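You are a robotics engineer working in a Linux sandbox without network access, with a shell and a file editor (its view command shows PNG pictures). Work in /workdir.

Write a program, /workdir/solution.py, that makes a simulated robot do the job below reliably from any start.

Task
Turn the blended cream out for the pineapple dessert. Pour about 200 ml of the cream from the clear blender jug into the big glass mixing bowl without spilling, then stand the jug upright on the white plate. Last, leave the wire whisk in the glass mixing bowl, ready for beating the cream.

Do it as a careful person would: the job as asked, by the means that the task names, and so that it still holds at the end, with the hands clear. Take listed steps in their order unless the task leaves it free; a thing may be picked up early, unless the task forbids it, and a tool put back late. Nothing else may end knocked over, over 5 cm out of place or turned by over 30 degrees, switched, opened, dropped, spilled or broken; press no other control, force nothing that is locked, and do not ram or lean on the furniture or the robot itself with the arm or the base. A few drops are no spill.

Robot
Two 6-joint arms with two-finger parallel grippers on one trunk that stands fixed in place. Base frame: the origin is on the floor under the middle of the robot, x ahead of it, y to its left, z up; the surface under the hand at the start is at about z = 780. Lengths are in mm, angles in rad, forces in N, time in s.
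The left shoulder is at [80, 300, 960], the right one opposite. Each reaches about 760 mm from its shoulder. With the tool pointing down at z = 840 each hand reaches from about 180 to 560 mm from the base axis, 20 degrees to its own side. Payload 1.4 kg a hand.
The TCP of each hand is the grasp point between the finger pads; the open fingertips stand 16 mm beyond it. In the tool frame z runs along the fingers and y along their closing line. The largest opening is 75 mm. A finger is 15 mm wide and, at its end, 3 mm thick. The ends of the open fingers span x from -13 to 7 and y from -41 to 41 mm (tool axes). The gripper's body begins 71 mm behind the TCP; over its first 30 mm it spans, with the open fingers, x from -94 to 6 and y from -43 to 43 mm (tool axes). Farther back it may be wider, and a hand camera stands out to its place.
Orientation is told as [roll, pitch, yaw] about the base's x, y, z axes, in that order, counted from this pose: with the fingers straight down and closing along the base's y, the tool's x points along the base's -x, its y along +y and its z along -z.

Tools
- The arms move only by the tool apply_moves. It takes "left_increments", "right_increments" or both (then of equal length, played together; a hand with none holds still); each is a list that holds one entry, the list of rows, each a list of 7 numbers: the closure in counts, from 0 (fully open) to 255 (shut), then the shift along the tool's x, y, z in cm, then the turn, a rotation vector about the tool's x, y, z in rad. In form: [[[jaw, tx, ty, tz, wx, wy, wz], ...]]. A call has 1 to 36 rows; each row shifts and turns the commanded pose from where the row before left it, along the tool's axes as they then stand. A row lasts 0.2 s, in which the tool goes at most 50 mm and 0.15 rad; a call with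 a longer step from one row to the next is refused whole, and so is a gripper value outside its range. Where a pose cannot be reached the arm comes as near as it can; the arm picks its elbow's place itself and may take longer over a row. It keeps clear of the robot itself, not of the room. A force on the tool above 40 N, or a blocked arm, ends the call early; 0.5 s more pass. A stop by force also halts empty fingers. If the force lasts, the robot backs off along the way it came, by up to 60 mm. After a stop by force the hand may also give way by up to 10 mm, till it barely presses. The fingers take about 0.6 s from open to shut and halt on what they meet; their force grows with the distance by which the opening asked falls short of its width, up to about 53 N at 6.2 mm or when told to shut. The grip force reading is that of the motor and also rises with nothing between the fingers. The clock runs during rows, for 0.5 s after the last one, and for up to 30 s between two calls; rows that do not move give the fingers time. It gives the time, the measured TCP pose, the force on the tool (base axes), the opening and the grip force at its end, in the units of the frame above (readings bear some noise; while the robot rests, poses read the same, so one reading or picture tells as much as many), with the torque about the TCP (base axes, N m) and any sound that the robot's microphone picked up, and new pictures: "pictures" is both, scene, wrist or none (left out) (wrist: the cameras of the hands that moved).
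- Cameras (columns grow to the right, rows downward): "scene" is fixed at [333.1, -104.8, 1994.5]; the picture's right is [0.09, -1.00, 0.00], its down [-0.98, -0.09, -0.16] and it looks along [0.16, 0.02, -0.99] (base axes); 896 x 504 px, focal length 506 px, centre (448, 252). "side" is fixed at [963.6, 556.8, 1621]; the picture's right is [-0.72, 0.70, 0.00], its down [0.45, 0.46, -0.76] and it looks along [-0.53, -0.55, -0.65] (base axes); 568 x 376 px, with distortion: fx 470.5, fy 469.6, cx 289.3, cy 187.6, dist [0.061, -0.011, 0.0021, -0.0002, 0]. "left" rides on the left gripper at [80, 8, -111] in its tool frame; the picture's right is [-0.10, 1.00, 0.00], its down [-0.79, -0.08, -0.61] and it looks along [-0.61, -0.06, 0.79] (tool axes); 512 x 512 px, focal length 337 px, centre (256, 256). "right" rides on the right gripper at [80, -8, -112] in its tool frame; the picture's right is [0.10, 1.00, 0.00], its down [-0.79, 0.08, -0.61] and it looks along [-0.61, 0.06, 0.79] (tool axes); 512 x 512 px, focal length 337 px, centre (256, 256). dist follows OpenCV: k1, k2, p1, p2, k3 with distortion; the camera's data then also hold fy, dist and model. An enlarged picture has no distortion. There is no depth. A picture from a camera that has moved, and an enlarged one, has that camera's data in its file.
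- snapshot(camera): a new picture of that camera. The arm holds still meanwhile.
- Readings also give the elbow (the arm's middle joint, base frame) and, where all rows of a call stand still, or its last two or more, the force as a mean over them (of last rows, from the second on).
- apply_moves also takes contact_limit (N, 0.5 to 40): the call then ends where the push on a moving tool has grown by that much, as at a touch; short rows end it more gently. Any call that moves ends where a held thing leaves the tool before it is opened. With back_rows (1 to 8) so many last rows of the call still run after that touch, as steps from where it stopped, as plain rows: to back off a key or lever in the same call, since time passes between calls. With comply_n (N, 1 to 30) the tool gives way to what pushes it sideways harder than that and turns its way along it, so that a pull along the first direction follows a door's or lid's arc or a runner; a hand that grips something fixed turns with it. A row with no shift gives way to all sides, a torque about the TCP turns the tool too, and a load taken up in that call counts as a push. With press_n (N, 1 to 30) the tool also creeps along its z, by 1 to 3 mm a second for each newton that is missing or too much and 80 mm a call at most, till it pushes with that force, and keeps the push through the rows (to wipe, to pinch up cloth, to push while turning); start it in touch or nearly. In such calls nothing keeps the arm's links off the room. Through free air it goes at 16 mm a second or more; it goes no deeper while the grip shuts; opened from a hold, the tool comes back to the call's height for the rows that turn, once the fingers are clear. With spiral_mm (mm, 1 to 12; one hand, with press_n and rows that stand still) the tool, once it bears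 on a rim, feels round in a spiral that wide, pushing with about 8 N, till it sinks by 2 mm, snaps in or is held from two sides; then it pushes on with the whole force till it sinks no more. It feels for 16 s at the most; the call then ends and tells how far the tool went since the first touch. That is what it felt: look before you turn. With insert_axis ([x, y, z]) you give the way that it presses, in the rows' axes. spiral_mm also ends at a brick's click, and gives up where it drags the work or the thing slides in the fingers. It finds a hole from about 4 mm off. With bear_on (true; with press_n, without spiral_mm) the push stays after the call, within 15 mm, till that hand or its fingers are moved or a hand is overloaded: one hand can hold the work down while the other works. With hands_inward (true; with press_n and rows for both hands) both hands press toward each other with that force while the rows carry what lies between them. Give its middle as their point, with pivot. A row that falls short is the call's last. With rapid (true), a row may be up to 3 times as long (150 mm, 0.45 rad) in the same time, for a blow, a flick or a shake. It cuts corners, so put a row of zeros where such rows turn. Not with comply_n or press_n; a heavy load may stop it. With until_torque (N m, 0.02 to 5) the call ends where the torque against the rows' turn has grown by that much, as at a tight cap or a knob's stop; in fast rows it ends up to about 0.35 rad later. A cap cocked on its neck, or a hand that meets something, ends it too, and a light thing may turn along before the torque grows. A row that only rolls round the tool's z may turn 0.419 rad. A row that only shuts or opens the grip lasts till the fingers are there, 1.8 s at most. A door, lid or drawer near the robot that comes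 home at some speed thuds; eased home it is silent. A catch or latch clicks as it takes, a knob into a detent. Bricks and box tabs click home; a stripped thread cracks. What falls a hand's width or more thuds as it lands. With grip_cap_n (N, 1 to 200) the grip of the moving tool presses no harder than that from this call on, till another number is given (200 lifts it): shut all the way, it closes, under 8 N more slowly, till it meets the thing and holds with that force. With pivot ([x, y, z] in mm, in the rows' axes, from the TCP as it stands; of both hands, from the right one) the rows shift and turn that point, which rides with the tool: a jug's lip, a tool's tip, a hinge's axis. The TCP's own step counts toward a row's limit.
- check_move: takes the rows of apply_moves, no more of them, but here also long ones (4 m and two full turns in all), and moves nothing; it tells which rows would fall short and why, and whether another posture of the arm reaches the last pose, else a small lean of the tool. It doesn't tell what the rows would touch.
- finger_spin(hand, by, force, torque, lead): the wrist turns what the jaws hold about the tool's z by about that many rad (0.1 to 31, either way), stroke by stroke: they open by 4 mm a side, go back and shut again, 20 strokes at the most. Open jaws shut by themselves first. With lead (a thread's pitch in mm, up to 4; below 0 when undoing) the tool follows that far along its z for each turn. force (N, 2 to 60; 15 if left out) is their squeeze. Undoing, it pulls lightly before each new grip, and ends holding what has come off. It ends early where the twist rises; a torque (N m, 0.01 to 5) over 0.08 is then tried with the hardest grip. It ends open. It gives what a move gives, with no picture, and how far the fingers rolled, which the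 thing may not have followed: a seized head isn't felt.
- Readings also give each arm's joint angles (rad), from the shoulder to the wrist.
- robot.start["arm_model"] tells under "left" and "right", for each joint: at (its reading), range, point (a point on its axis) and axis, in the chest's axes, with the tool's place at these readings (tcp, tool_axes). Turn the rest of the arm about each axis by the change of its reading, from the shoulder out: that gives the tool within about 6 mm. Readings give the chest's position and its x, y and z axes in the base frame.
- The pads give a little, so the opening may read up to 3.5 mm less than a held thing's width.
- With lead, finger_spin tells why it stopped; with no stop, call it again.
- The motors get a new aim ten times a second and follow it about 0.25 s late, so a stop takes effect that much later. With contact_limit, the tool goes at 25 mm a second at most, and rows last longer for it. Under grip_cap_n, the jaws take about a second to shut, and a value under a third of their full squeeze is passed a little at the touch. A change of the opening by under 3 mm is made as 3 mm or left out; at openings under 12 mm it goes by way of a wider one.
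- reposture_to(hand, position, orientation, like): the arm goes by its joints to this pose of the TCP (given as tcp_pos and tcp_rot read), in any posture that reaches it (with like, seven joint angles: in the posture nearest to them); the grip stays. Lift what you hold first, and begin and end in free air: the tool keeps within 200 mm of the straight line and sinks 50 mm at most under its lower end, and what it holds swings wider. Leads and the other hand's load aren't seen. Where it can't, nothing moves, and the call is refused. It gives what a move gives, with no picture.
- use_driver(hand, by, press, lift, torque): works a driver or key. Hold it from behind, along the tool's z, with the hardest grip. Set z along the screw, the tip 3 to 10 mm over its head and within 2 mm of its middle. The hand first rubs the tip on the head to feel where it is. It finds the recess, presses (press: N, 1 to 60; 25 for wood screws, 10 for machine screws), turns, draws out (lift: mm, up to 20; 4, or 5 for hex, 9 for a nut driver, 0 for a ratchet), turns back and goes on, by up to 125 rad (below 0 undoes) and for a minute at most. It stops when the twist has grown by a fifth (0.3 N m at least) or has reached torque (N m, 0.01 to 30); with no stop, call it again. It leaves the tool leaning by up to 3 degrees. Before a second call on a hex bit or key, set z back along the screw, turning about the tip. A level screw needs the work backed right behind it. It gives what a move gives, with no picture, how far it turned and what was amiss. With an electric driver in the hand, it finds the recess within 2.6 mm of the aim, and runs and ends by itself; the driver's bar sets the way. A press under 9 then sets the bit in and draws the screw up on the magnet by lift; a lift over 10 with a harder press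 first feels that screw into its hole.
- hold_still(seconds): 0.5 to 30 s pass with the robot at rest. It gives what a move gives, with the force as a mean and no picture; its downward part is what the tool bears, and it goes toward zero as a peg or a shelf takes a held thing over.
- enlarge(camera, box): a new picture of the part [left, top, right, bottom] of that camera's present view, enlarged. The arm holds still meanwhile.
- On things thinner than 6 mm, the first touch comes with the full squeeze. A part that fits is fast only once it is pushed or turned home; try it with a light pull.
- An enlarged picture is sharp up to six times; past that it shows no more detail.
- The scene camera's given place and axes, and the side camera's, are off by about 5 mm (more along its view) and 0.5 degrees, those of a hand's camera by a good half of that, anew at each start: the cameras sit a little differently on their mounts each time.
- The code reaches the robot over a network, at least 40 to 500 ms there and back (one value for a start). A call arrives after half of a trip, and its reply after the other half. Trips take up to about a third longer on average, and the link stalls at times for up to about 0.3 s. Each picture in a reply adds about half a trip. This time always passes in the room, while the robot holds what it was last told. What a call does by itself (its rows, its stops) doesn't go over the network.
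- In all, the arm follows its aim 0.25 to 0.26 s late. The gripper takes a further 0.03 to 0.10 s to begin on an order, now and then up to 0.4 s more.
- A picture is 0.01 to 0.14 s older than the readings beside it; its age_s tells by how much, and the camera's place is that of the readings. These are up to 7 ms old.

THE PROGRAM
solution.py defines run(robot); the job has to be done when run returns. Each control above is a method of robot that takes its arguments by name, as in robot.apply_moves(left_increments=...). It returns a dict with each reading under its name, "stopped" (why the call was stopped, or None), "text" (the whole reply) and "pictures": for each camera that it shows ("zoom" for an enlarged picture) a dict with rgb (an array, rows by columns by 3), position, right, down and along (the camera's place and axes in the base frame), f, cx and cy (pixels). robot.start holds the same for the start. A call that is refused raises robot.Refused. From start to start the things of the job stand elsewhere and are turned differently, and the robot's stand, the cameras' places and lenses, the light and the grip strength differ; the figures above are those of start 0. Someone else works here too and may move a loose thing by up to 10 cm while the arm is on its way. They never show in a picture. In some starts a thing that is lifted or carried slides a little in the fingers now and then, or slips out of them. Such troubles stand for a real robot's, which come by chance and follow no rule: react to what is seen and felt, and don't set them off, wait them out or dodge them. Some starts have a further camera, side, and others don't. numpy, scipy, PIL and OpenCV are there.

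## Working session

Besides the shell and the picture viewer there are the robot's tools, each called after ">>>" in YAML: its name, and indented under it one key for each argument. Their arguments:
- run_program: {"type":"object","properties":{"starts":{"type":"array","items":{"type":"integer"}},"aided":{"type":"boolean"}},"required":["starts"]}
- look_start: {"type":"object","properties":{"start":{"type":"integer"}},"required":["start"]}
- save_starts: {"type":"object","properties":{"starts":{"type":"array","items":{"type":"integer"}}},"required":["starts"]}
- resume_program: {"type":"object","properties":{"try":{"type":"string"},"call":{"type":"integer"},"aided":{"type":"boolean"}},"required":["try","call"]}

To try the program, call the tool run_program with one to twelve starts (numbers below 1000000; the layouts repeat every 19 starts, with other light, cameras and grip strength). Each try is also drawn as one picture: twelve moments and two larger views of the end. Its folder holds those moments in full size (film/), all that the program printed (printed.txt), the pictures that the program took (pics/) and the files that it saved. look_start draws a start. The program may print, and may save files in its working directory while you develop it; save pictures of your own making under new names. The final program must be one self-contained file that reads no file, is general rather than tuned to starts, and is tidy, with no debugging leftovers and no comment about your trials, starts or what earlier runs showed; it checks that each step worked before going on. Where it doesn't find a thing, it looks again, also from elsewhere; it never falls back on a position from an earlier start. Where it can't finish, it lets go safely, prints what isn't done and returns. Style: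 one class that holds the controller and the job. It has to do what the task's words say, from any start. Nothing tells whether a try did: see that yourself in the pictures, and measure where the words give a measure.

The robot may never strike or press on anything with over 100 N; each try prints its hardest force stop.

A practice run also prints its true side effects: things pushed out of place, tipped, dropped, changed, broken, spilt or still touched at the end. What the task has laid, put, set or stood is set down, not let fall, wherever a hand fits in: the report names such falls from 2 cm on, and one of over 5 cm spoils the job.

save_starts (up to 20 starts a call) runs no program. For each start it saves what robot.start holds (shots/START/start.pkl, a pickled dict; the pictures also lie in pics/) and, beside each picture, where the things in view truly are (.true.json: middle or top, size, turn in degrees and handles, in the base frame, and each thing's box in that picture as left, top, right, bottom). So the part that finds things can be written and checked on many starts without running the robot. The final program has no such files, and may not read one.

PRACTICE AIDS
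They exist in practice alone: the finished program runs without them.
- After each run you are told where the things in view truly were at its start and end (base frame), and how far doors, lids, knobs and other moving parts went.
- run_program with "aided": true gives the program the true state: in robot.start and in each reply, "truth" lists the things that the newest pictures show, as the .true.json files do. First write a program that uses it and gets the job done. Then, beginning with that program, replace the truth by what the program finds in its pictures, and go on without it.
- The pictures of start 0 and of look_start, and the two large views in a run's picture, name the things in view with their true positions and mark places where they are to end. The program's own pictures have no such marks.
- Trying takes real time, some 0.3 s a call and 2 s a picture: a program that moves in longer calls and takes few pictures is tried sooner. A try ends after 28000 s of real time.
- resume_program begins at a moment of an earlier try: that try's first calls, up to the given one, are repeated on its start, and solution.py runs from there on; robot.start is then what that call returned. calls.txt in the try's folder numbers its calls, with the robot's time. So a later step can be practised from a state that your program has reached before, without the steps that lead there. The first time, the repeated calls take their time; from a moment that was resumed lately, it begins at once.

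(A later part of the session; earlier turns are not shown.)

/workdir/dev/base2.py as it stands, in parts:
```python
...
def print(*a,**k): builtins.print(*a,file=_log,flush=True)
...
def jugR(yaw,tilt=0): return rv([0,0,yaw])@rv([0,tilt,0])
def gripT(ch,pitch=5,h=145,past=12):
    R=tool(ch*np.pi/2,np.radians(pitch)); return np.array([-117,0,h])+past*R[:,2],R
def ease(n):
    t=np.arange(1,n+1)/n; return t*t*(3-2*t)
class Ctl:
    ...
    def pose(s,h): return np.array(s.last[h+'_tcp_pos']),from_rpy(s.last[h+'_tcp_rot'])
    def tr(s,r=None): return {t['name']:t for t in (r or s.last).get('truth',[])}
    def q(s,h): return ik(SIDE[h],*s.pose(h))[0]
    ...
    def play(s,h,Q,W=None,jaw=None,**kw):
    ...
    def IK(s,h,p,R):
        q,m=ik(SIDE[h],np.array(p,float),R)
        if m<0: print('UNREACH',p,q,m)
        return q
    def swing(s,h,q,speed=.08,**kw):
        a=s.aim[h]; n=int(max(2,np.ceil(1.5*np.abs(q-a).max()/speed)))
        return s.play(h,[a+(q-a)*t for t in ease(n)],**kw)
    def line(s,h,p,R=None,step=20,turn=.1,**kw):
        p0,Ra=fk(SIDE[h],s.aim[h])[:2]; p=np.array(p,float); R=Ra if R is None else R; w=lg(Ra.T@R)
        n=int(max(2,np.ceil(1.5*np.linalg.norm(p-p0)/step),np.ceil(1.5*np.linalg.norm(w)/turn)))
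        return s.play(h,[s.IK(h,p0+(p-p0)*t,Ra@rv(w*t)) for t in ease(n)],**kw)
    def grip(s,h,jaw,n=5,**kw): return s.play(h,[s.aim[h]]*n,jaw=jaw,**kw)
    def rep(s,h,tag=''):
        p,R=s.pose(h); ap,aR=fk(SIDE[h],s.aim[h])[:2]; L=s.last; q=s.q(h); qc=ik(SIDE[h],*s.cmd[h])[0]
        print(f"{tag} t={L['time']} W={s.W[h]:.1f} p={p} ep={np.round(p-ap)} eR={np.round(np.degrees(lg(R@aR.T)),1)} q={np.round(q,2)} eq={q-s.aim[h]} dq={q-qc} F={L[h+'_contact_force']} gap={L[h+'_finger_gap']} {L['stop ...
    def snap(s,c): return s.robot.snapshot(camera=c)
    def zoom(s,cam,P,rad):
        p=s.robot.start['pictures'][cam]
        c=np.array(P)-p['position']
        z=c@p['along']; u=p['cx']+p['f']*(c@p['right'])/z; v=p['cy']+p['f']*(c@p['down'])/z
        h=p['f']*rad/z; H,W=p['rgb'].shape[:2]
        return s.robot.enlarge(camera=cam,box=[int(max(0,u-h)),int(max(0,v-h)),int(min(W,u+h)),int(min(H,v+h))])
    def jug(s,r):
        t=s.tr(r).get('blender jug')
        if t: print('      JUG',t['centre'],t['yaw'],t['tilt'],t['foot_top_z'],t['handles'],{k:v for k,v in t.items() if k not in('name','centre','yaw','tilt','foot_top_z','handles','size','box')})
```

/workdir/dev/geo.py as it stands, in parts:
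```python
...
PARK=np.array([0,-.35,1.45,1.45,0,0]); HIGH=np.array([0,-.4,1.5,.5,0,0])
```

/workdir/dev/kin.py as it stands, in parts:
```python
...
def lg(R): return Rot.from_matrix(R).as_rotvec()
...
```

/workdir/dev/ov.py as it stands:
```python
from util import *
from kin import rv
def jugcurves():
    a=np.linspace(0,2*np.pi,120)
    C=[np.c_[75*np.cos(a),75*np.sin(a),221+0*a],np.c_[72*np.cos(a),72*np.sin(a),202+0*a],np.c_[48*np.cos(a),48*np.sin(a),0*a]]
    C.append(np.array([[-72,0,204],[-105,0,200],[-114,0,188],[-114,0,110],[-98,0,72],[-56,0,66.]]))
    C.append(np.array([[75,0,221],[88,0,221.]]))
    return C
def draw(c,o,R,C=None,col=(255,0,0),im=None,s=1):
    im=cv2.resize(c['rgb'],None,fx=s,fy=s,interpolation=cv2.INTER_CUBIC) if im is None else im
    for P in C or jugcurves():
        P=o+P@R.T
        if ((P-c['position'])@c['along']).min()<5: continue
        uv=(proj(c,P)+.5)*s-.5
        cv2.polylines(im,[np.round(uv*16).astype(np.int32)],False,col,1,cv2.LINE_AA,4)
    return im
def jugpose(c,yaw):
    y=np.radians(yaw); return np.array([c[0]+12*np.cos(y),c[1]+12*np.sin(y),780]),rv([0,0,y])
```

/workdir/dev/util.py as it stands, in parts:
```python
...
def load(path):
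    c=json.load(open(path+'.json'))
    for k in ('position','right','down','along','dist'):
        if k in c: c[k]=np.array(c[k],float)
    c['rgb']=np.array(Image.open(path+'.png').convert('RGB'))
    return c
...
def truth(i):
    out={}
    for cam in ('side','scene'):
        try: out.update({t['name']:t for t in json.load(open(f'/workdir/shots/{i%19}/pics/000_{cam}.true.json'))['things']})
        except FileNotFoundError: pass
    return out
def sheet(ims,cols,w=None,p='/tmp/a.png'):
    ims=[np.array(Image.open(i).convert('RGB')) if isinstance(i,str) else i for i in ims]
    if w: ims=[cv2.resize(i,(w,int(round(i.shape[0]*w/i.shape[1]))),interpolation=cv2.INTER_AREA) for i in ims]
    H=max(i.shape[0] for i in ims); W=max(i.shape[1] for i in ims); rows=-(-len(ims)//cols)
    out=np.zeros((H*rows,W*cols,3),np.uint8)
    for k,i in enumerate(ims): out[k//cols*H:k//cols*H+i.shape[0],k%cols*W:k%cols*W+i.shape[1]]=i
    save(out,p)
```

View /tmp/a.png

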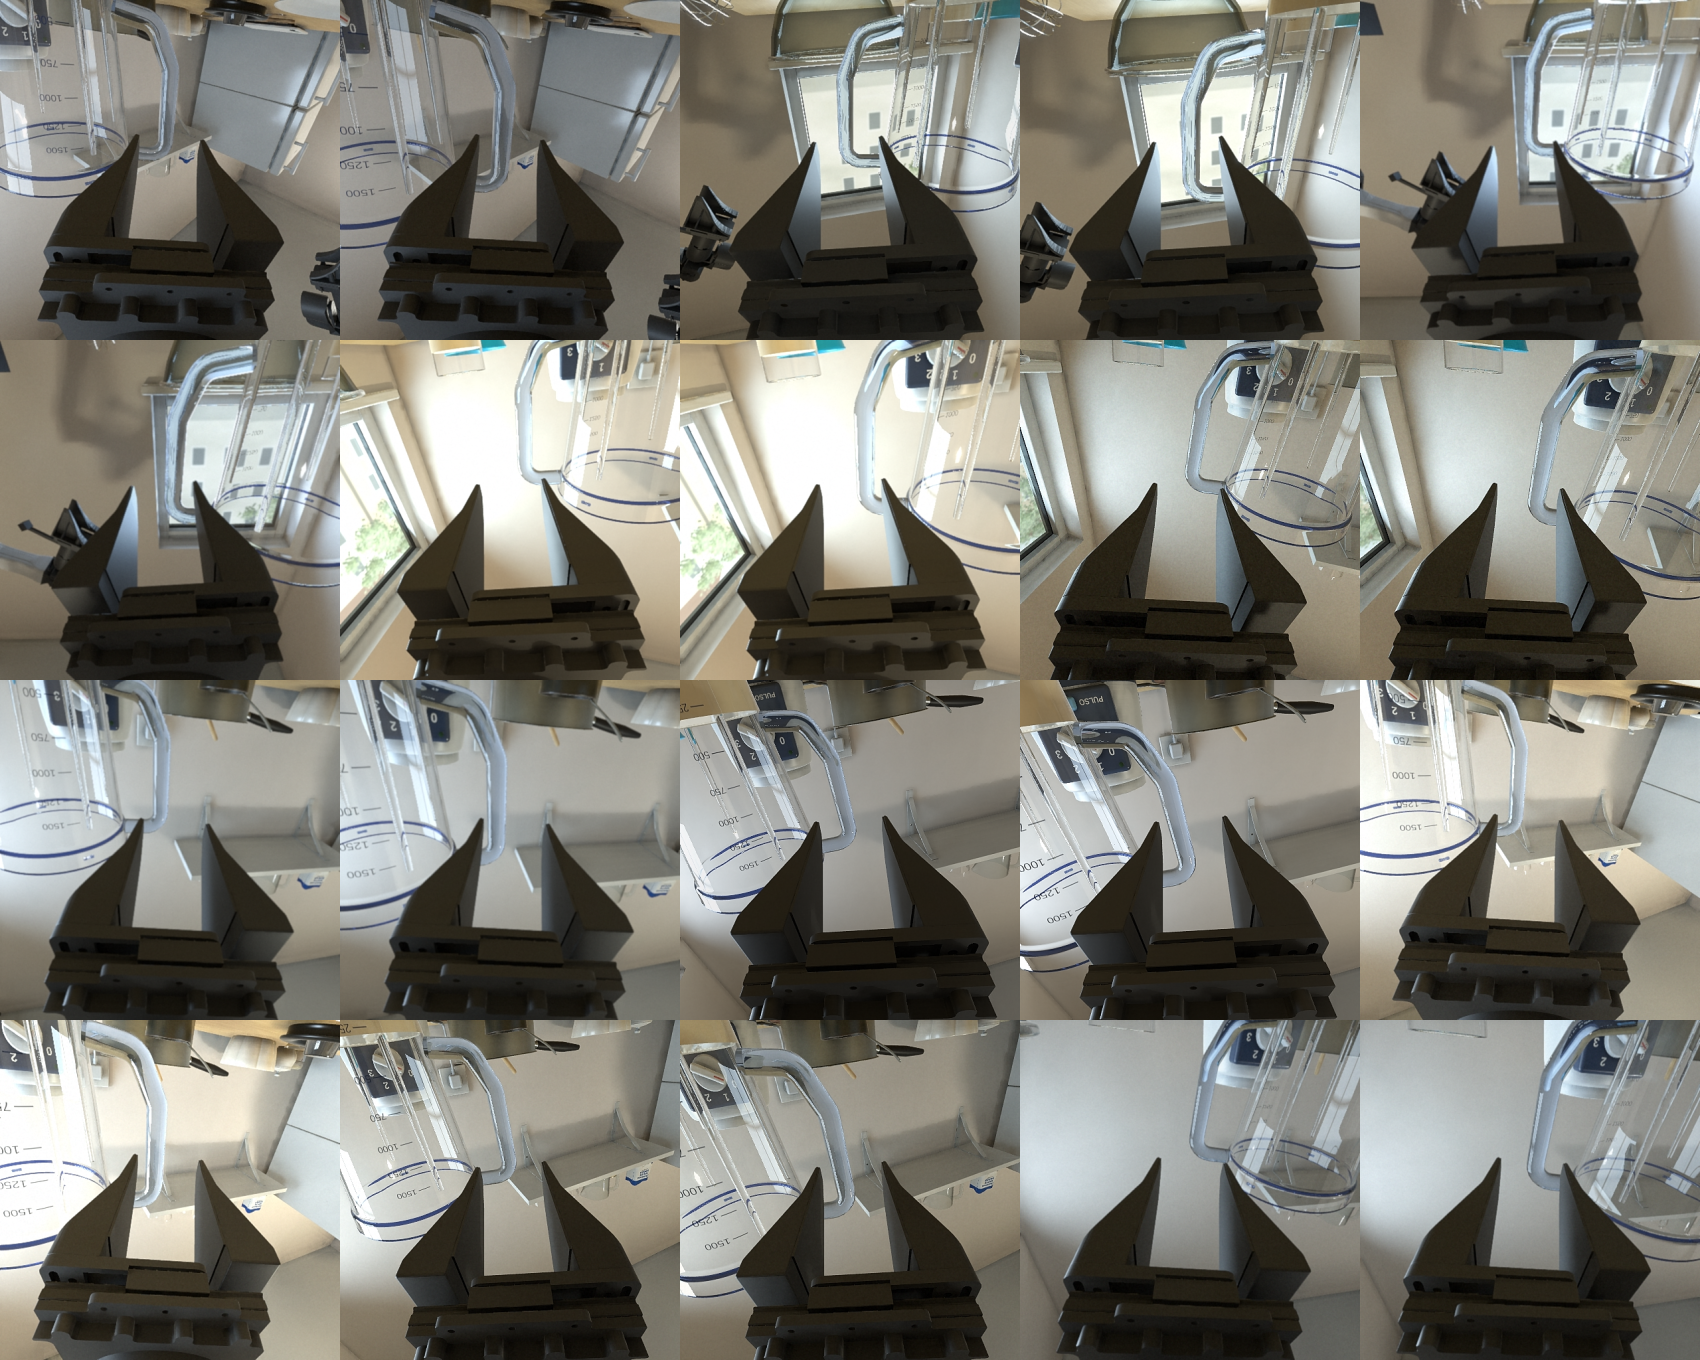

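```bash
cd /workdir/dev; cat > see.py <<'EOF'
import cv2
import numpy as np
from types import SimpleNamespace
from scipy.spatial.transform import Rotation as Rot
TABLE=780.
UP=np.array([0,0,1.])
def rv(v): return Rot.from_rotvec(v).as_matrix()
BLUE,EDGE,PALE=range(3)
BINS=12
def project(pic,P):
    d=np.asarray(P)-pic['position']
    z=np.maximum(d@pic['along'],1.); x=d@pic['right']/z; y=d@pic['down']/z
    if pic.get('dist') is not None:
        k1,k2,p1,p2,k3=pic['dist']; r2=np.minimum(x*x+y*y,1.5); g=1+r2*(k1+r2*(k2+r2*k3))
        x,y=x*g+2*p1*x*y+p2*(r2+2*x*x),y*g+p1*(r2+2*y*y)+2*p2*x*y
    return pic['cx']+pic['f']*x-.5,pic['cy']+pic.get('fy',pic['f'])*y-.5
def blur(a,s): return cv2.GaussianBlur(a,(0,0),s)
def slopes(a): return cv2.Sobel(a,-1,1,0,scale=1/8),cv2.Sobel(a,-1,0,1,scale=1/8)
def features(pic,at):
    """Maps [blur][kind, direction, row, column] of how much each pixel looks like a piece of outline."""
    px=pic['f']/np.linalg.norm(at-np.array(pic['position']))
    L=np.log(pic['rgb'].astype(np.float32)+15)
    tint=L[...,2]-L[...,0]; grey=L.mean(-1)
    s=max(.7,1.1*px)
    bx,by=slopes(blur(tint,s)); bxx,bxy=slopes(bx); byy=slopes(by)[1]
    gx,gy=slopes(blur(grey,.7)); tx,ty=slopes(blur(tint,1.))
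    F=np.zeros((3,BINS)+grey.shape,np.float32)
    for k in range(BINS):
        c,n=np.cos(np.pi*k/BINS).item(),np.sin(np.pi*k/BINS).item()
        across=-(c*c*bxx+2*c*n*bxy+n*n*byy); along=-(n*n*bxx-2*c*n*bxy+c*c*byy)
        r=np.maximum(across-np.abs(along),0)*(s*s+1)
        F[BLUE,k]=r/(r+.04)
        e=np.maximum(np.hypot(c*gx+n*gy,2*(c*tx+n*ty))-2*np.hypot(c*gy-n*gx,2*(c*ty-n*tx)),0)
        F[EDGE,k]=e/(e+.03)
        F[PALE,k]=np.tanh((c*tx+n*ty)/.04)
    out=[]
    for s in (5,2,.6):
        G=np.zeros((3,BINS,grey.shape[0]+2,grey.shape[1]+2),np.float16)
        for kind,k in np.ndindex(3,BINS):
            a=blur(F[kind,k],s); G[kind,k,1:-1,1:-1]=a-.7*blur(a,2*s+4)
        out.append(G)
    return out
def stroke(P,kind,weight):
    """Rows of point, tangent, kind and weight along the polyline P."""
    P=np.asarray(P,float); T=np.diff(P,axis=0); T/=np.linalg.norm(T,axis=1)[:,None]
    return np.c_[(P[1:]+P[:-1])/2,T,np.full(len(T),kind),np.full(len(T),weight/len(T))]
def circle(r,h,n=48):
    a=np.linspace(0,2*np.pi,n+1); r=(r(a) if callable(r) else r)/np.cos(np.pi/n)
    return np.c_[r*np.cos(a),r*np.sin(a),h+0*a]
def resample(P,n):
    P=np.array(P,float); s=np.r_[0,np.cumsum(np.linalg.norm(np.diff(P,axis=0),axis=1))]
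    return np.stack([np.interp(np.linspace(0,s[-1],n+1),s,c) for c in P.T],1)
def flanks(P,radius,eye):
    """The two outlines of a tube along P, as seen from eye."""
    n=np.cross(np.gradient(P,axis=0),P-eye); n*=np.reshape(radius,(-1,1))/np.linalg.norm(n,axis=1)[:,None]
    return P+n,P-n
def score(pic,F,M,o,R):
    P=o[:,None]+M[:,:3]@R.transpose(0,2,1)
    u,v=project(pic,P); du,dv=project(pic,P+M[:,3:6]@R.transpose(0,2,1))
    k=np.rint(np.arctan2(du-u,v-dv)*(BINS/np.pi)).astype(int)
    H,W=F.shape[2:]; kind=M[:,6].astype(int)
    s=F[kind,k%BINS,np.clip(v+1.5,0,H-1).astype(int),np.clip(u+1.5,0,W-1).astype(int)].astype(np.float32)
    flip=(k%(2*BINS)>=BINS)!=(((pic['position']-o)*R[:,:,2]).sum(-1)<0)[:,None]
    return np.where((kind==PALE)&flip,-s,s)@M[:,7]
def fit(pic,F,model,o,R,spread,rng,tries=4000,keep=4,pivot=np.zeros(3)):
    """Pose near (o,R) at which model lies best on the picture; spread: x,y,z (mm) and turns (rad)."""
    spread=np.array(spread,float); eye=np.array(pic['position'])
    def poses(X):
        T=rv(X[:,3:]*spread[3:]*[1,1,0])@rv(X[:,3:]*spread[3:]*[0,0,1])@R
        return o+R@pivot+X[:,:3]*spread[:3]-T@pivot,T
    def shape(x):
        p,T=poses(x[None]); return model((eye-p[0])@T[0])
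    def value(X,M,level): return score(pic,F[level],M,*poses(X))-(.001,.002,.003)[level]*((X*X)@(spread!=np.pi))
    X=rng.normal(size=(tries,6)); M=shape(np.zeros(6))
    s=np.concatenate([value(x,M,0) for x in np.array_split(X,max(1,tries//1000))])
    found=[]
    for _ in range(keep):
        x=X[s.argmax()]; s[np.linalg.norm(poses(X)[0]-poses(x[None])[0],axis=1)<.5*spread[:3].max()]-=.02
        s[s.argmax()]-=0
        C=np.diag(np.minimum(1,np.r_[[12]*3,[.15]*3]/spread)**2)
        for level in (0,)*6+(1,)*7+(2,)*7:
            M=shape(x); Y=x+rng.normal(size=(240,6))@np.linalg.cholesky(C+1e-9*np.eye(6)).T; Y[0]=x
            e=Y[np.argsort(-value(Y,M,level))[:20]]
            C=.35*C+.65*(e-x).T@(e-x)/len(e)*1.2; x=e.mean(0)
        found.append((value(x[None],shape(x),2)[0],x))
    best,x=max(found,key=lambda f:f[0]); p,T=poses(x[None])
    return SimpleNamespace(o=p[0],R=T[0],score=best,all=[round(f[0],2) for f in found])
HANDLE=[[-74,0,204],[-103,0,201],[-112,0,196],[-114,0,186],[-114,0,110],[-98,0,72],[-60,0,66]]
def jug_model(eye):
    bar=resample(HANDLE,30)
    lip=lambda a:75+13*np.exp(-((np.minimum(a,2*np.pi-a))/.22)**2)
    S=[stroke(circle(72,202),BLUE,1),stroke(circle(lip,221,72),BLUE,.5),stroke(circle(lip,221,72),EDGE,.3)]
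    S+=[stroke(f,EDGE,.3) for f in flanks(bar,8,eye)]
    S+=[stroke(f,EDGE,.1) for f in flanks(resample([[0,0,0],[0,0,200]],12),np.linspace(48,72,13),eye)]
    return np.vstack(S)
EOF
cat > t1.py <<'EOF'
from util import *; from see import *; import see,glob,time,sys
from ov import jugpose
def show(c,o,R,model,s=1,im=None,col=(255,0,0)):
    im=cv2.resize(c['rgb'],None,fx=s,fy=s,interpolation=cv2.INTER_CUBIC) if im is None else im
    M=model((c['position']-o)@R); u,v=project(c,o+M[:,:3]@R.T)
    for a,b in zip(u,v):
        if abs(a)<3000 and abs(b)<3000: cv2.circle(im,(int(((a+.5)*s-.5)*16),int(((b+.5)*s-.5)*16)),16,col,-1,cv2.LINE_AA,4)
    return im
if __name__=='__main__':
  rng=np.random.default_rng(0); L=[]
  for i in range(12):
    j=truth(i)['blender jug']; o,R=jugpose(j['centre'],j['yaw'])
    c=load(f'../runs/021_start{i}/pics/008_zoom'); t=time.time(); F=features(c,o); t1=time.time()
    r=fit(c,F,jug_model,o+[8,-8,0],R@rv([0,0,.3]),[20,20,8,.012,.012,np.pi],rng,tries=20000)
    print(i,np.round(r.o-o,1),np.round(np.degrees(Rot.from_matrix(r.R@R.T).as_rotvec()),1),r.all,round(t1-t,1),round(time.time()-t1,1))
    L.append(show(c,r.o,r.R,jug_model)[:,150:750])
  sheet(L,4,450)
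EOF
python t1.py
```

```text
0 [ 10.6  -9.5 -27.3] [ 0.   0.2 -0.1] [np.float64(0.99), np.float64(0.94), np.float64(0.96), np.float64(0.94)] 1.3 1.2
1 [ -0.4 -31.2  -5.2] [-0.6 -0.2  1.5] [np.float64(1.07), np.float64(1.06), np.float64(1.06), np.float64(1.06)] 1.2 0.9
2 [  6.1 -18.5  -7.4] [-0.3  0.1 -0.8] [np.float64(1.03), np.float64(1.03), np.float64(1.03), np.float64(1.03)] 1.1 1.0
3 [ 15.  -27.4  -8.4] [-0.4 -0.2  1.4] [np.float64(1.11), np.float64(1.13), np.float64(1.12), np.float64(1.12)] 1.1 1.1
4 [ 12.6  11.3 -33.2] [ 0.8 -0.4 -0.1] [np.float64(0.88), np.float64(0.67), np.float64(0.88), np.float64(0.88)] 1.2 1.0
5 [  1.6 -21.3 -23.3] [-0.9  0.5 -2.1] [np.float64(0.99), np.float64(0.98), np.float64(0.98), np.float64(0.97)] 1.1 0.9
6 [-11.9 -35.7 -18.7] [ 0.2 -0.1 -1.5] [np.float64(0.93), np.float64(0.8), np.float64(0.92), np.float64(1.03)] 1.1 0.9
7 [  6.8 -16.7 -10.8] [-0.1  0.1 -1.4] [np.float64(1.23), np.float64(1.24), np.float64(1.25), np.float64(1.24)] 1.1 1.0
8 [  7.7 -24.6  -9.6] [-0.6  0.2 -0.5] [np.float64(1.13), np.float64(1.13), np.float64(1.14), np.float64(1.14)] 1.1 0.9
9 [ -2.6 -20.8  -0.5] [-0.5 -0.5 -0.9] [np.float64(1.04), np.float64(1.04), np.float64(1.23), np.float64(1.23)] 1.1 0.9
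10 [ 29.1 -46.9  -5.8] [-0.2 -0.8 -1. ] [np.float64(1.07), np.float64(1.07), np.float64(1.07), np.float64(1.07)] 1.0 0.9
11 [ -8.3 -17.5 -12.2] [-0.1  0.1 -1.5] [np.float64(1.18), np.float64(1.18), np.float64(1.18), np.float64(1.18)] 1.0 0.9
```

View /tmp/a.png

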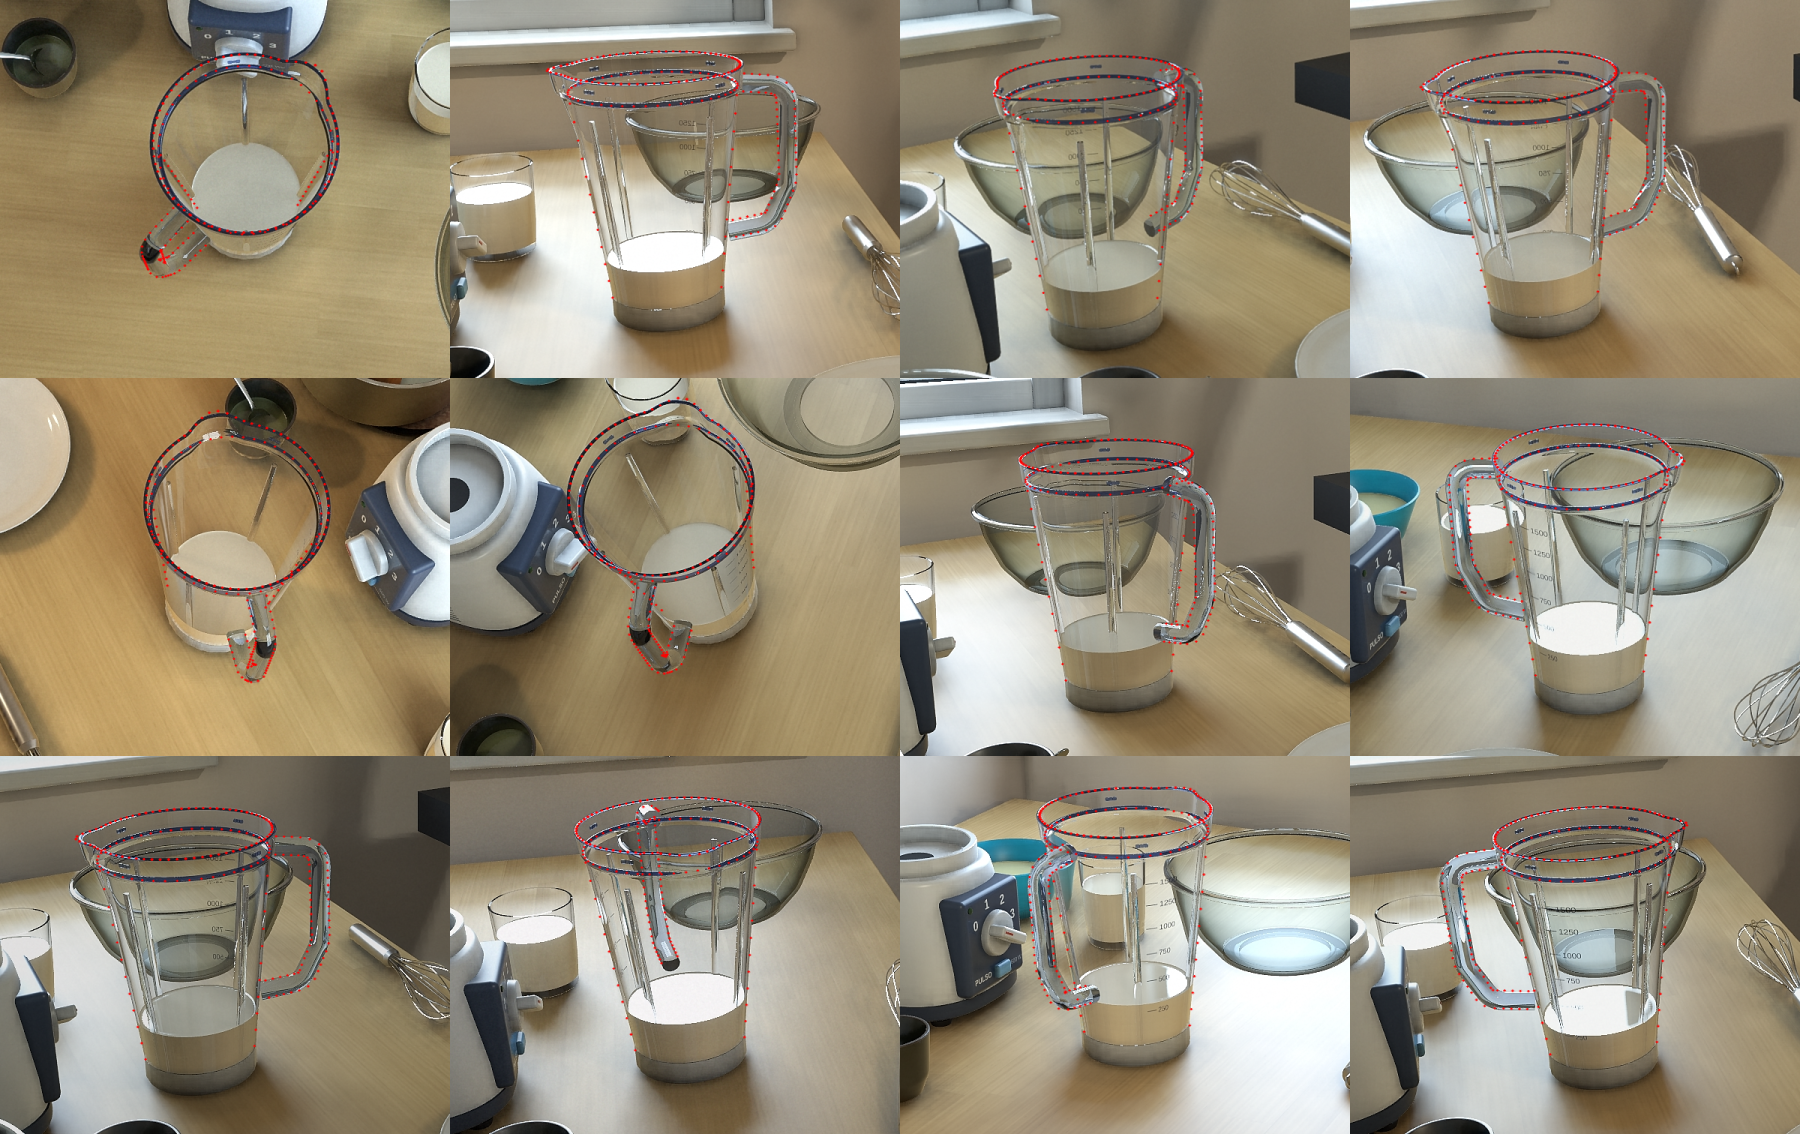

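```bash
cd /workdir/dev; cat > t2.py <<'EOF'
from t1 import *
rng=np.random.default_rng(0); L=[]
for i in (0,2,3,4,5,6,9,10):
  for f in sorted(g for g in glob.glob(f'../runs/021_start{i}/pics/*.png') if int(g.split('/')[-1][:3])>20 and 'zoom' not in g):
    j=truth(i)['blender jug']; o,R=jugpose(j['centre'],j['yaw'])
    c=load(f[:-4]); F=features(c,o+200*UP); t1=time.time()
    r=fit(c,F,jug_model,o,R,[20,20,20,.08,.08,.08],rng,tries=20000,pivot=np.array([-60,0,180.]))
    g=np.array([-114,0,140.])
    print(i,f[-13:],np.round(R.T@(r.o+r.R@g-o-R@g),1),np.round(np.degrees(Rot.from_matrix(R.T@r.R).as_rotvec()),1),np.array(r.all),round(time.time()-t1,1))
    L.append(show(c,r.o,r.R,jug_model)[:400])
sheet(L[:20],5,360)
EOF
python t2.py
```

```text
0 025_right.png [ 3.7  4.  16.3] [2.1 1.7 0.1] [0.68 0.68 0.67 0.68] 1.0
0 027_right.png [ 6.7  5.5 15.3] [ 2.1  1.8 -1.1] [0.47 0.46 0.47 0.46] 0.9
2 /024_left.png [-4.  -0.6 23.5] [-2.7 -2.7  0.3] [0.75 0.75 0.75 0.75] 0.9
2 /026_left.png [-6.  -1.8 23.9] [-3.1 -2.8  0.1] [0.54 0.52 0.53 0.55] 0.9
3 /025_left.png [  4.1 -13.3  14.6] [-1.8 -5.4 -0.2] [0.8  0.79 0.79 0.79] 0.9
3 /027_left.png [  3.6 -10.2  11.8] [-1.5 -5.5 -1. ] [0.53 0.52 0.51 0.53] 0.9
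4 /024_left.png [ 11.9 -12.9   0.8] [0.4 0.9 2.1] [0.69 0.69 0.69 0.69] 0.8
4 /026_left.png [ 12.2 -15.4   2.6] [0.2 1.  3.7] [0.51 0.51 0.52 0.51] 0.9
4 039_right.png [ 9.9 -0.7  2.7] [ 0.4 -0.2 -2.4] [0.88 0.87 0.88 0.87] 0.8
4 041_right.png [10.6 -6.5  4.8] [ 0.2 -0.   1.1] [0.59 0.56 0.58 0.59] 0.8
5 025_right.png [ 9.3  6.1 12. ] [ 1.1  0.2 -2.4] [0.77 0.76 0.76 0.76] 1.0
5 028_right.png [12.2  8.4 12. ] [ 1.2 -0.1 -4.1] [0.43 0.44 0.44 0.44] 0.9
5 /040_left.png [13.3 -1.6 19.8] [ 2.2 -4.8 -1.6] [0.68 0.68 0.67 0.66] 1.0
5 /043_left.png [10.6 -4.1 19.3] [ 2.5 -4.2 -1.8] [0.55 0.54 0.55 0.55] 1.0
6 024_right.png [10.6 13.3 16.1] [ 1.8  2.5 -5.1] [0.74 0.73 0.74 0.73] 1.0
6 026_right.png [ 9.5  4.3 14.5] [ 2.3  2.5 -1.7] [0.46 0.47 0.47 0.46] 1.0
6 /039_left.png [ 9.8 -1.1 14.3] [ 0.8 -2.3 -1.4] [0.74 0.75 0.74 0.74] 1.0
6 /041_left.png [10.8 -5.4 14.4] [ 0.9 -2.6  0. ] [0.5  0.56 0.56 0.56] 0.9
9 024_right.png [ 11.2 -12.8  -8.9] [ 1.  -0.1 -0.3] [0.75 0.76 0.75 0.76] 0.9
9 026_right.png [ 10.7 -10.3  -7.2] [ 1.  -0.2 -1. ] [0.54 0.55 0.55 0.54] 0.9
10 /024_left.png [ 9.8 12.9 14.2] [ 2.3 -1.  -0. ] [0.76 0.75 0.76 0.76] 0.9
10 /026_left.png [13.9 13.2 17.4] [ 1.4 -0.4 -0. ] [0.58 0.57 0.58 0.59] 0.9
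```

View /tmp/a.png

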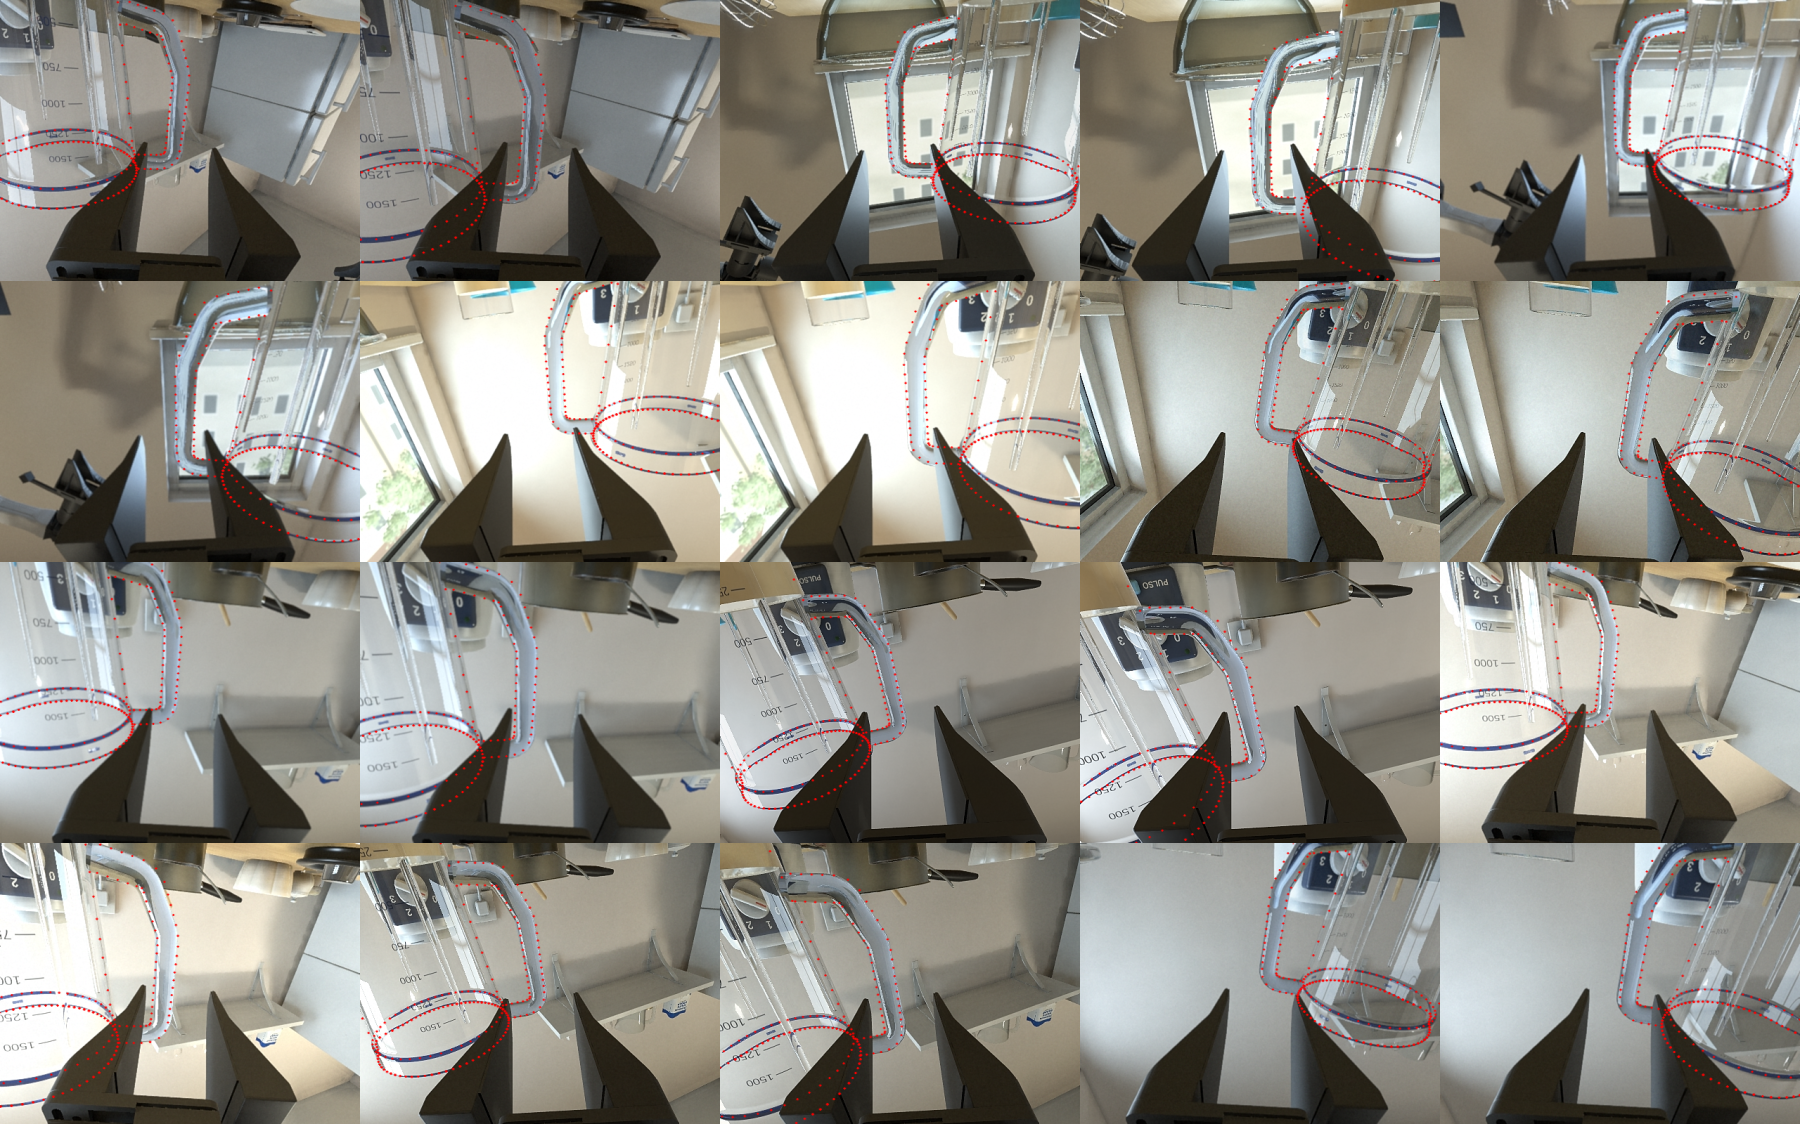

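```bash
cd /workdir/dev; python -c "
from util import *
for k in ('blender jug','glass mixing bowl','side plate','whisk'): print(truth(3)[k])
"; cat > cal.py <<'EOF'
from t1 import *
import pickle,os
rng=np.random.default_rng(0)
names='r1 h1 r2 h2 bump bw ax ah bx bh cx ch dx dh ex eh fx fh gh rad w0 w1 rb hb'.split()
p0=np.array([70.3,202,73.2,220.5,13,.22, 72,204,101,201,110,196,111.5,186,111.5,112,96,75,69,7.8,47,70,48,16])
def mk(p):
    d=SimpleNamespace(**dict(zip(names,p)))
    def model(eye):
        bar=resample([[-d.ax,0,d.ah],[-d.bx,0,d.bh],[-d.cx,0,d.ch],[-d.dx,0,d.dh],[-d.ex,0,d.eh],[-d.fx,0,d.fh],[-60,0,d.gh]],30)
        lip=lambda a:d.r2+d.bump*np.exp(-((np.minimum(a,2*np.pi-a))/d.bw)**2)
        S=[stroke(circle(d.r1,d.h1),BLUE,1),stroke(circle(lip,d.h2,72),BLUE,.5),stroke(circle(lip,d.h2,72),EDGE,.3)]
        S+=[stroke(f,EDGE,.3) for f in flanks(bar,d.rad,eye)]
        S+=[stroke(f,EDGE,.1) for f in flanks(resample([[0,0,20],[0,0,195]],12),np.linspace(d.w0,d.w1,13),eye)]
        S+=[stroke(circle(d.rb,d.hb),EDGE,.3)]
        return np.vstack(S)
    return model
D=[]
for i in range(12):
    j=truth(i)['blender jug']; o,R=jugpose(j['centre'],j['yaw'])
    fs=[f'../runs/021_start{i}/pics/008_zoom']+[g[:-4] for g in sorted(glob.glob(f'../runs/021_start{i}/pics/*.png')) if int(g.split('/')[-1][:3])>20 and 'zoom' not in g][::2]
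    for f in fs:
        c=load(f); F=features(c,o+200*UP); sp=[20,20,20,.012,.012,.08] if 'zoom' in f else [20,20,20,.08,.08,.08]
        r=fit(c,F,mk(p0),o,R,sp,rng,tries=8000,keep=2,pivot=np.array([-60,0,180.]))
        c.pop('rgb'); D.append([c,F[2],r.o,r.R,o,R,'zoom' in f]); del F
def tot(p):
    m=mk(p); return np.mean([score(c,F,m((c['position']-o)@R),o[None],R[None])[0] for c,F,o,R,*_ in D])
p=p0.copy()
for it in range(6):
    for k,n in enumerate(names):
        if n in('ax',): continue
        st=.02 if n=='bw' else .4; g=np.arange(-6,7)*st*(2 if it<2 else 1)
        s=np.array([tot(p+x*np.eye(len(p))[k]) for x in g]); s=np.convolve(np.pad(s,1,'edge'),[.25,.5,.25],'valid'); p[k]+=g[s.argmax()]
    m=mk(p)
    for d in D:
        c,F=d[:2]; r=fit(c,[F,F,F],m,d[2],d[3],[3,3,3,.01,.01,.02],rng,tries=1000,keep=1,pivot=np.array([-60,0,180.])); d[2:4]=r.o,r.R
    sc=np.mean([np.linalg.norm(d[4]+200*UP-d[0]['position'])/np.linalg.norm(d[2]+200*d[3][:,2]-d[0]['position']) for d in D if d[6]])
    print(it,round(tot(p),3),round(sc,4),dict(zip(names,np.round(p,2).tolist())))
for d in D: print(d[6],np.round(d[2]-d[4]),np.round(d[5].T@(d[2]-d[4])),np.round(np.degrees(Rot.from_matrix(d[5].T@d[3]).as_rotvec()),1)) if d[6] else 0
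EOF
python cal.py
```

```text
{'name': 'blender jug', 'centre': [618.0, -21.0, 891.0], 'size': [207.0, 150.0, 221.0], 'yaw': -1.0, 'tilt': 0, 'foot_top_z': [780.0, 1001.0], 'handles': [[527.0, -20.0, 935.0]], 'box': [248, 204, 384, 365]}
{'name': 'glass mixing bowl', 'centre': [627.0, -265.0, 830.0], 'size': [230.0, 230.0, 101.0], 'yaw': -2.0, 'tilt': 0, 'foot_top_z': [780.0, 881.0], 'box': [215, 232, 276, 307]}
{'name': 'side plate', 'centre': [533.0, 309.0, 790.0], 'size': [200.0, 197.0, 20.0], 'yaw': -178.0, 'tilt': 0, 'foot_top_z': [780.0, 800.0], 'box': [396, 389, 562, 492]}
{'name': 'whisk', 'centre': [441.0, -139.0, 807.0], 'size': [289.0, 56.0, 53.0], 'yaw': -98.0, 'tilt': 0, 'foot_top_z': [780.0, 833.0], 'handles': [[451.0, -59.0, 794.0]], 'box': [381, 257, 427, 330]}
0 1.032 0.9908 {'r1': 70.3, 'h1': 202.0, 'r2': 74.0, 'h2': 219.7, 'bump': 9.8, 'bw': 0.22, 'ax': 72.0, 'ah': 203.2, 'bx': 101.8, 'bh': 201.0, 'cx': 109.2, 'ch': 196.0, 'dx': 113.9, 'dh': 186.0, 'ex': 110.7, 'eh': 110.4, 'fx': 95.2, 'fh': 75.0, 'gh': 68.2, 'rad': 7.8, 'w0': 50.2, 'w1': 70.0, 'rb': 47.2, 'hb': 16.8}
1 1.04 0.9908 {'r1': 70.3, 'h1': 202.0, 'r2': 74.0, 'h2': 219.7, 'bump': 9.8, 'bw': 0.22, 'ax': 72.0, 'ah': 203.2, 'bx': 101.8, 'bh': 201.0, 'cx': 109.2, 'ch': 196.0, 'dx': 113.9, 'dh': 186.0, 'ex': 110.7, 'eh': 110.4, 'fx': 94.4, 'fh': 74.2, 'gh': 68.2, 'rad': 7.8, 'w0': 50.2, 'w1': 70.0, 'rb': 47.2, 'hb': 16.8}
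2 1.051 0.9905 {'r1': 70.3, 'h1': 202.0, 'r2': 74.4, 'h2': 219.7, 'bump': 9.0, 'bw': 0.22, 'ax': 72.0, 'ah': 203.2, 'bx': 101.8, 'bh': 201.0, 'cx': 109.2, 'ch': 196.0, 'dx': 113.9, 'dh': 186.0, 'ex': 110.7, 'eh': 110.4, 'fx': 94.4, 'fh': 74.2, 'gh': 68.2, 'rad': 8.2, 'w0': 50.2, 'w1': 70.0, 'rb': 47.2, 'hb': 16.8}
3 1.057 0.9903 {'r1': 70.3, 'h1': 202.0, 'r2': 74.4, 'h2': 219.7, 'bump': 9.0, 'bw': 0.22, 'ax': 72.0, 'ah': 202.8, 'bx': 101.8, 'bh': 201.0, 'cx': 109.2, 'ch': 195.6, 'dx': 113.9, 'dh': 186.8, 'ex': 110.7, 'eh': 110.4, 'fx': 94.0, 'fh': 74.2, 'gh': 67.8, 'rad': 8.2, 'w0': 50.2, 'w1': 70.0, 'rb': 47.2, 'hb': 16.8}
4 1.056 0.9901 {'r1': 70.3, 'h1': 202.0, 'r2': 74.4, 'h2': 219.7, 'bump': 9.0, 'bw': 0.22, 'ax': 72.0, 'ah': 202.8, 'bx': 101.8, 'bh': 201.0, 'cx': 109.2, 'ch': 195.6, 'dx': 113.9, 'dh': 186.8, 'ex': 110.7, 'eh': 110.4, 'fx': 94.0, 'fh': 74.2, 'gh': 67.8, 'rad': 8.2, 'w0': 50.2, 'w1': 70.0, 'rb': 47.2, 'hb': 16.8}
5 1.058 0.99 {'r1': 70.3, 'h1': 202.0, 'r2': 74.4, 'h2': 219.7, 'bump': 9.0, 'bw': 0.22, 'ax': 72.0, 'ah': 202.8, 'bx': 101.8, 'bh': 201.0, 'cx': 109.2, 'ch': 195.6, 'dx': 113.9, 'dh': 186.8, 'ex': 110.7, 'eh': 110.4, 'fx': 94.0, 'fh': 74.2, 'gh': 67.8, 'rad': 8.2, 'w0': 50.2, 'w1': 70.0, 'rb': 47.2, 'hb': 16.8}
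True [  6. -10.  -8.] [11. -4. -8.] [ 0.  -0.   0.1]
True [ -1. -12.  -1.] [ -0. -12.  -1.] [-0.4  0.2  0.3]
True [14.  1. -2.] [14. -1. -2.] [ 0.1  0.3 -0.4]
True [ 17. -15.  -4.] [ 18. -15.  -4.] [-0.5 -0.  -0.1]
True [  6.   1. -14.] [  3.  -6. -14.] [-0.2  0.  -0.4]
True [ -3. -14.  -7.] [13. -6. -7.] [-0.4 -0.4 -1.6]
True [ -9. -27. -16.] [ 21. -19. -16.] [ 0.1 -0.  -0.7]
True [ 1.  2. -2.] [-1. -2. -2.] [ 0.1  0.1 -0.1]
True [ 12. -11.  -5.] [15. -7. -5.] [-0.7 -0.1 -1.1]
True [-2. -9.  3.] [-9.  4.  3.] [-0.5  0.4 -1. ]
True [ 17. -26.   2.] [22. 22.  2.] [ 1.1 -0.1 -0.6]
True [-7. -7. -8.] [ 6.  8. -8.] [0.3 0.  0.3]
```

```bash
cd /workdir/dev; python - <<'EOF'
s=open('see.py').read()
i=s.index('HANDLE=')
s=s[:i]+'''HANDLE=[[-72,0,203],[-101,0,201],[-108.5,0,196],[-113,0,187],[-110,0,111],[-93.5,0,75],[-60,0,68.5]]
def jug_model(eye):
    lip=circle(lambda a:73.8+9*np.exp(-(np.minimum(a,2*np.pi-a)/.22)**2),220,72)
    S=[stroke(circle(69.8,202.5),BLUE,1),stroke(lip,BLUE,.5),stroke(lip,EDGE,.3),stroke(circle(47,17.5),EDGE,.3)]
    S+=[stroke(f,EDGE,.3) for f in flanks(resample(HANDLE,30),8.1,eye)]
    S+=[stroke(f,EDGE,.1) for f in flanks(resample([[0,0,21],[0,0,195]],12),np.linspace(50,69.5,13),eye)]
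    return np.vstack(S)
'''
s=s.replace("        s[s.argmax()]-=0\n","")
open('see.py','w').write(s)
s=open('ov.py').read().replace('12*np','19.5*np'); open('ov.py','w').write(s)
s=open('base2.py').read().replace('-117,0,h','-111,0,h'); open('base2.py','w').write(s)
EOF
cat > mk.sh <<'EOF'
#!/bin/bash
cd /workdir/dev; (sed '/^if __name__/,$d' kin.py; cat geo.py see.py base2.py base3.py "$@") > ../solution.py
EOF
cat > base3.py <<'EOF'
RNG=np.random.default_rng(0)
def arr(pic):
    pic=dict(pic)
    for k in ('position','right','down','along'): pic[k]=np.array(pic[k],float)
    return pic
PIV=np.array([-60,0,180.])
class Job(Ctl):
    def see(s,o,R,spread=(20,20,20,.012,.012,.1),tries=8000,tag=''):
        r=s.zoom('scene',o+R@[-10,0,115],175); pic=arr(r['pictures']['zoom'])
        f=fit(pic,features(pic,o+200*R[:,2]),jug_model,o,R,spread,RNG,tries=tries,keep=3,pivot=PIV)
        print('   see',tag,np.round(f.o),'yaw %.1f tilt %.1f side %.1f'%(np.degrees(np.arctan2(-f.R[0,1],f.R[1,1])),np.degrees(np.arctan2(-f.R[2,0],f.R[2,2])),np.degrees(np.arcsin(f.R[2,1]))),np.array(f.all))
        return f.o,f.R
    def wrist(s,h,o,R,spread):
        pic=arr(s.snap(h)['pictures'][h])
        f=fit(pic,features(pic,o+200*UP),jug_model,o,R,spread,RNG,tries=12000,keep=3,pivot=PIV)
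        print('   wrist',np.round(R.T@(f.o+f.R@[-111,0,140]-o-R@[-111,0,140])),np.round(np.degrees(lg(R.T@f.R)),1),np.array(f.all))
        return f.o,f.R
    def trim(s,h,g=.7): s.bias[h]=np.clip(s.bias[h]+g*(s.aim[h]-s.q(h)),-.04,.04)
    def grasp(s,h,ch,o,Rj,hh=140,pitch=5):
        G=gripT(ch,h=hh,pitch=pitch)
        def at(d,z=0): R=Rj@G[1]; return o+Rj@G[0]-d*R[:,2]+z*UP,R
        s.swing(h,HIGH,speed=.13,jaw=120); s.swing(h,s.IK(h,*at(120,220)),speed=.13); s.line(h,*at(120),step=40); s.rep(h,'far')
        o,Rj=s.wrist(h,o+12*UP,Rj,[20,20,20,.08,.08,.08]); s.line(h,*at(80)); s.rep(h,'near'); s.trim(h)
        o,Rj=s.wrist(h,o,Rj,[6,6,6,.02,.02,.02]); s.line(h,*at(50)); s.rep(h,'close'); s.trim(h)
        s.line(h,*at(0),step=10); s.rep(h,'at'); s.wrist(h,o,Rj,[5,5,5,.02,.02,.02])
        s.grip(h,255,8); s.rep(h,'grip'); o,Rj=s.wrist(h,o,Rj,[5,5,5,.03,.03,.05])
        p,R=s.pose(h); print('   G',np.round(Rj.T@(p-o)),np.round(np.degrees(lg(Rj.T@R@G[1].T)),1))
        s.aim[h]=s.q(h); s.bias[h]*=0
    def tie(s,h,o,Rj):
        p,R=s.pose(h); s.G=(Rj.T@(p-o),Rj.T@R); s.com[h]=R.T@(o+Rj@[-8,0,85]-p)
    def held(s,h):
        p,R=s.pose(h); Rj=R@s.G[1].T; return p-Rj@s.G[0],Rj
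    def hand(s,h,v): Rj=jugR(v[3],v[4]); return s.IK(h,v[:3]+Rj@s.G[0],Rj@s.G[1])
    def path(s,h,v,n):
        v=np.array([*v[:3],D(v[3]),D(v[4])]); Q=[s.hand(h,s.cur+(v-s.cur)*t) for t in ease(n)]; s.cur=v; return Q
    def park(s,h):
        s.line(h,s.pose(h)[0]+[-40,0,70],jaw=120,step=45); s.swing(h,PARK,speed=.13)
def truejug(c,r=None):
    j=c.tr(r)['blender jug']; Rj=jugR(D(j['yaw'])); return np.array([*j['centre'][:2],780])+Rj@[19.5,0,0],Rj,j['yaw']
EOF
cat > e16.py <<'EOF'
def run(robot):
    c=Job(robot); h='right'; o,Rj,yaw=truejug(c)
    c.park('left'); c.park(h)
    o1,R1=c.see(o,Rj); print('true',o,yaw)
    c.grasp(h,1,o,Rj)
    o2,R2=c.see(o1,R1); off=o1-o; o=o2-off; c.tie(h,o,R2)
    c.cur=np.array([*o,D(yaw),0])
    Q=[c.aim[h]]*4+c.path(h,[*o[:2],830,yaw,0],6)+c.path(h,[540,-10,840,-110,0],18)
    ok=c.play(h,Q,W=np.r_[2,4,6,8,np.full(24,8)])
    def look():
        c.rep(h,'held'); a,B=c.held(h); c.jug(c.snap('scene')); o2,R2=c.see(a+off,B,[25,25,25,.12,.12,.1],tries=15000)
        print('   off',np.round(o2-off-a),np.round(np.degrees(lg(R2@B.T)),1),'lag',np.round(c.cmd[h][0]-c.pose(h)[0]))
    look(); c.snap(h)
    for v in ([540,-10,860,-110,0],[540,-10,840,-110,0],[540,-10,840,-100,0],[540,-10,840,-90,0],[540,-10,840,-80,0],[540,-10,840,-70,0],[540,-10,840,-60,0],[540,-10,840,-50,0],[540,-10,840,-40,0]):
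        if not ok: break
        ok=c.play(h,c.path(h,v,6)); print(v); look()
EOF
./mk.sh e16.py
```

```text
(no output)
```

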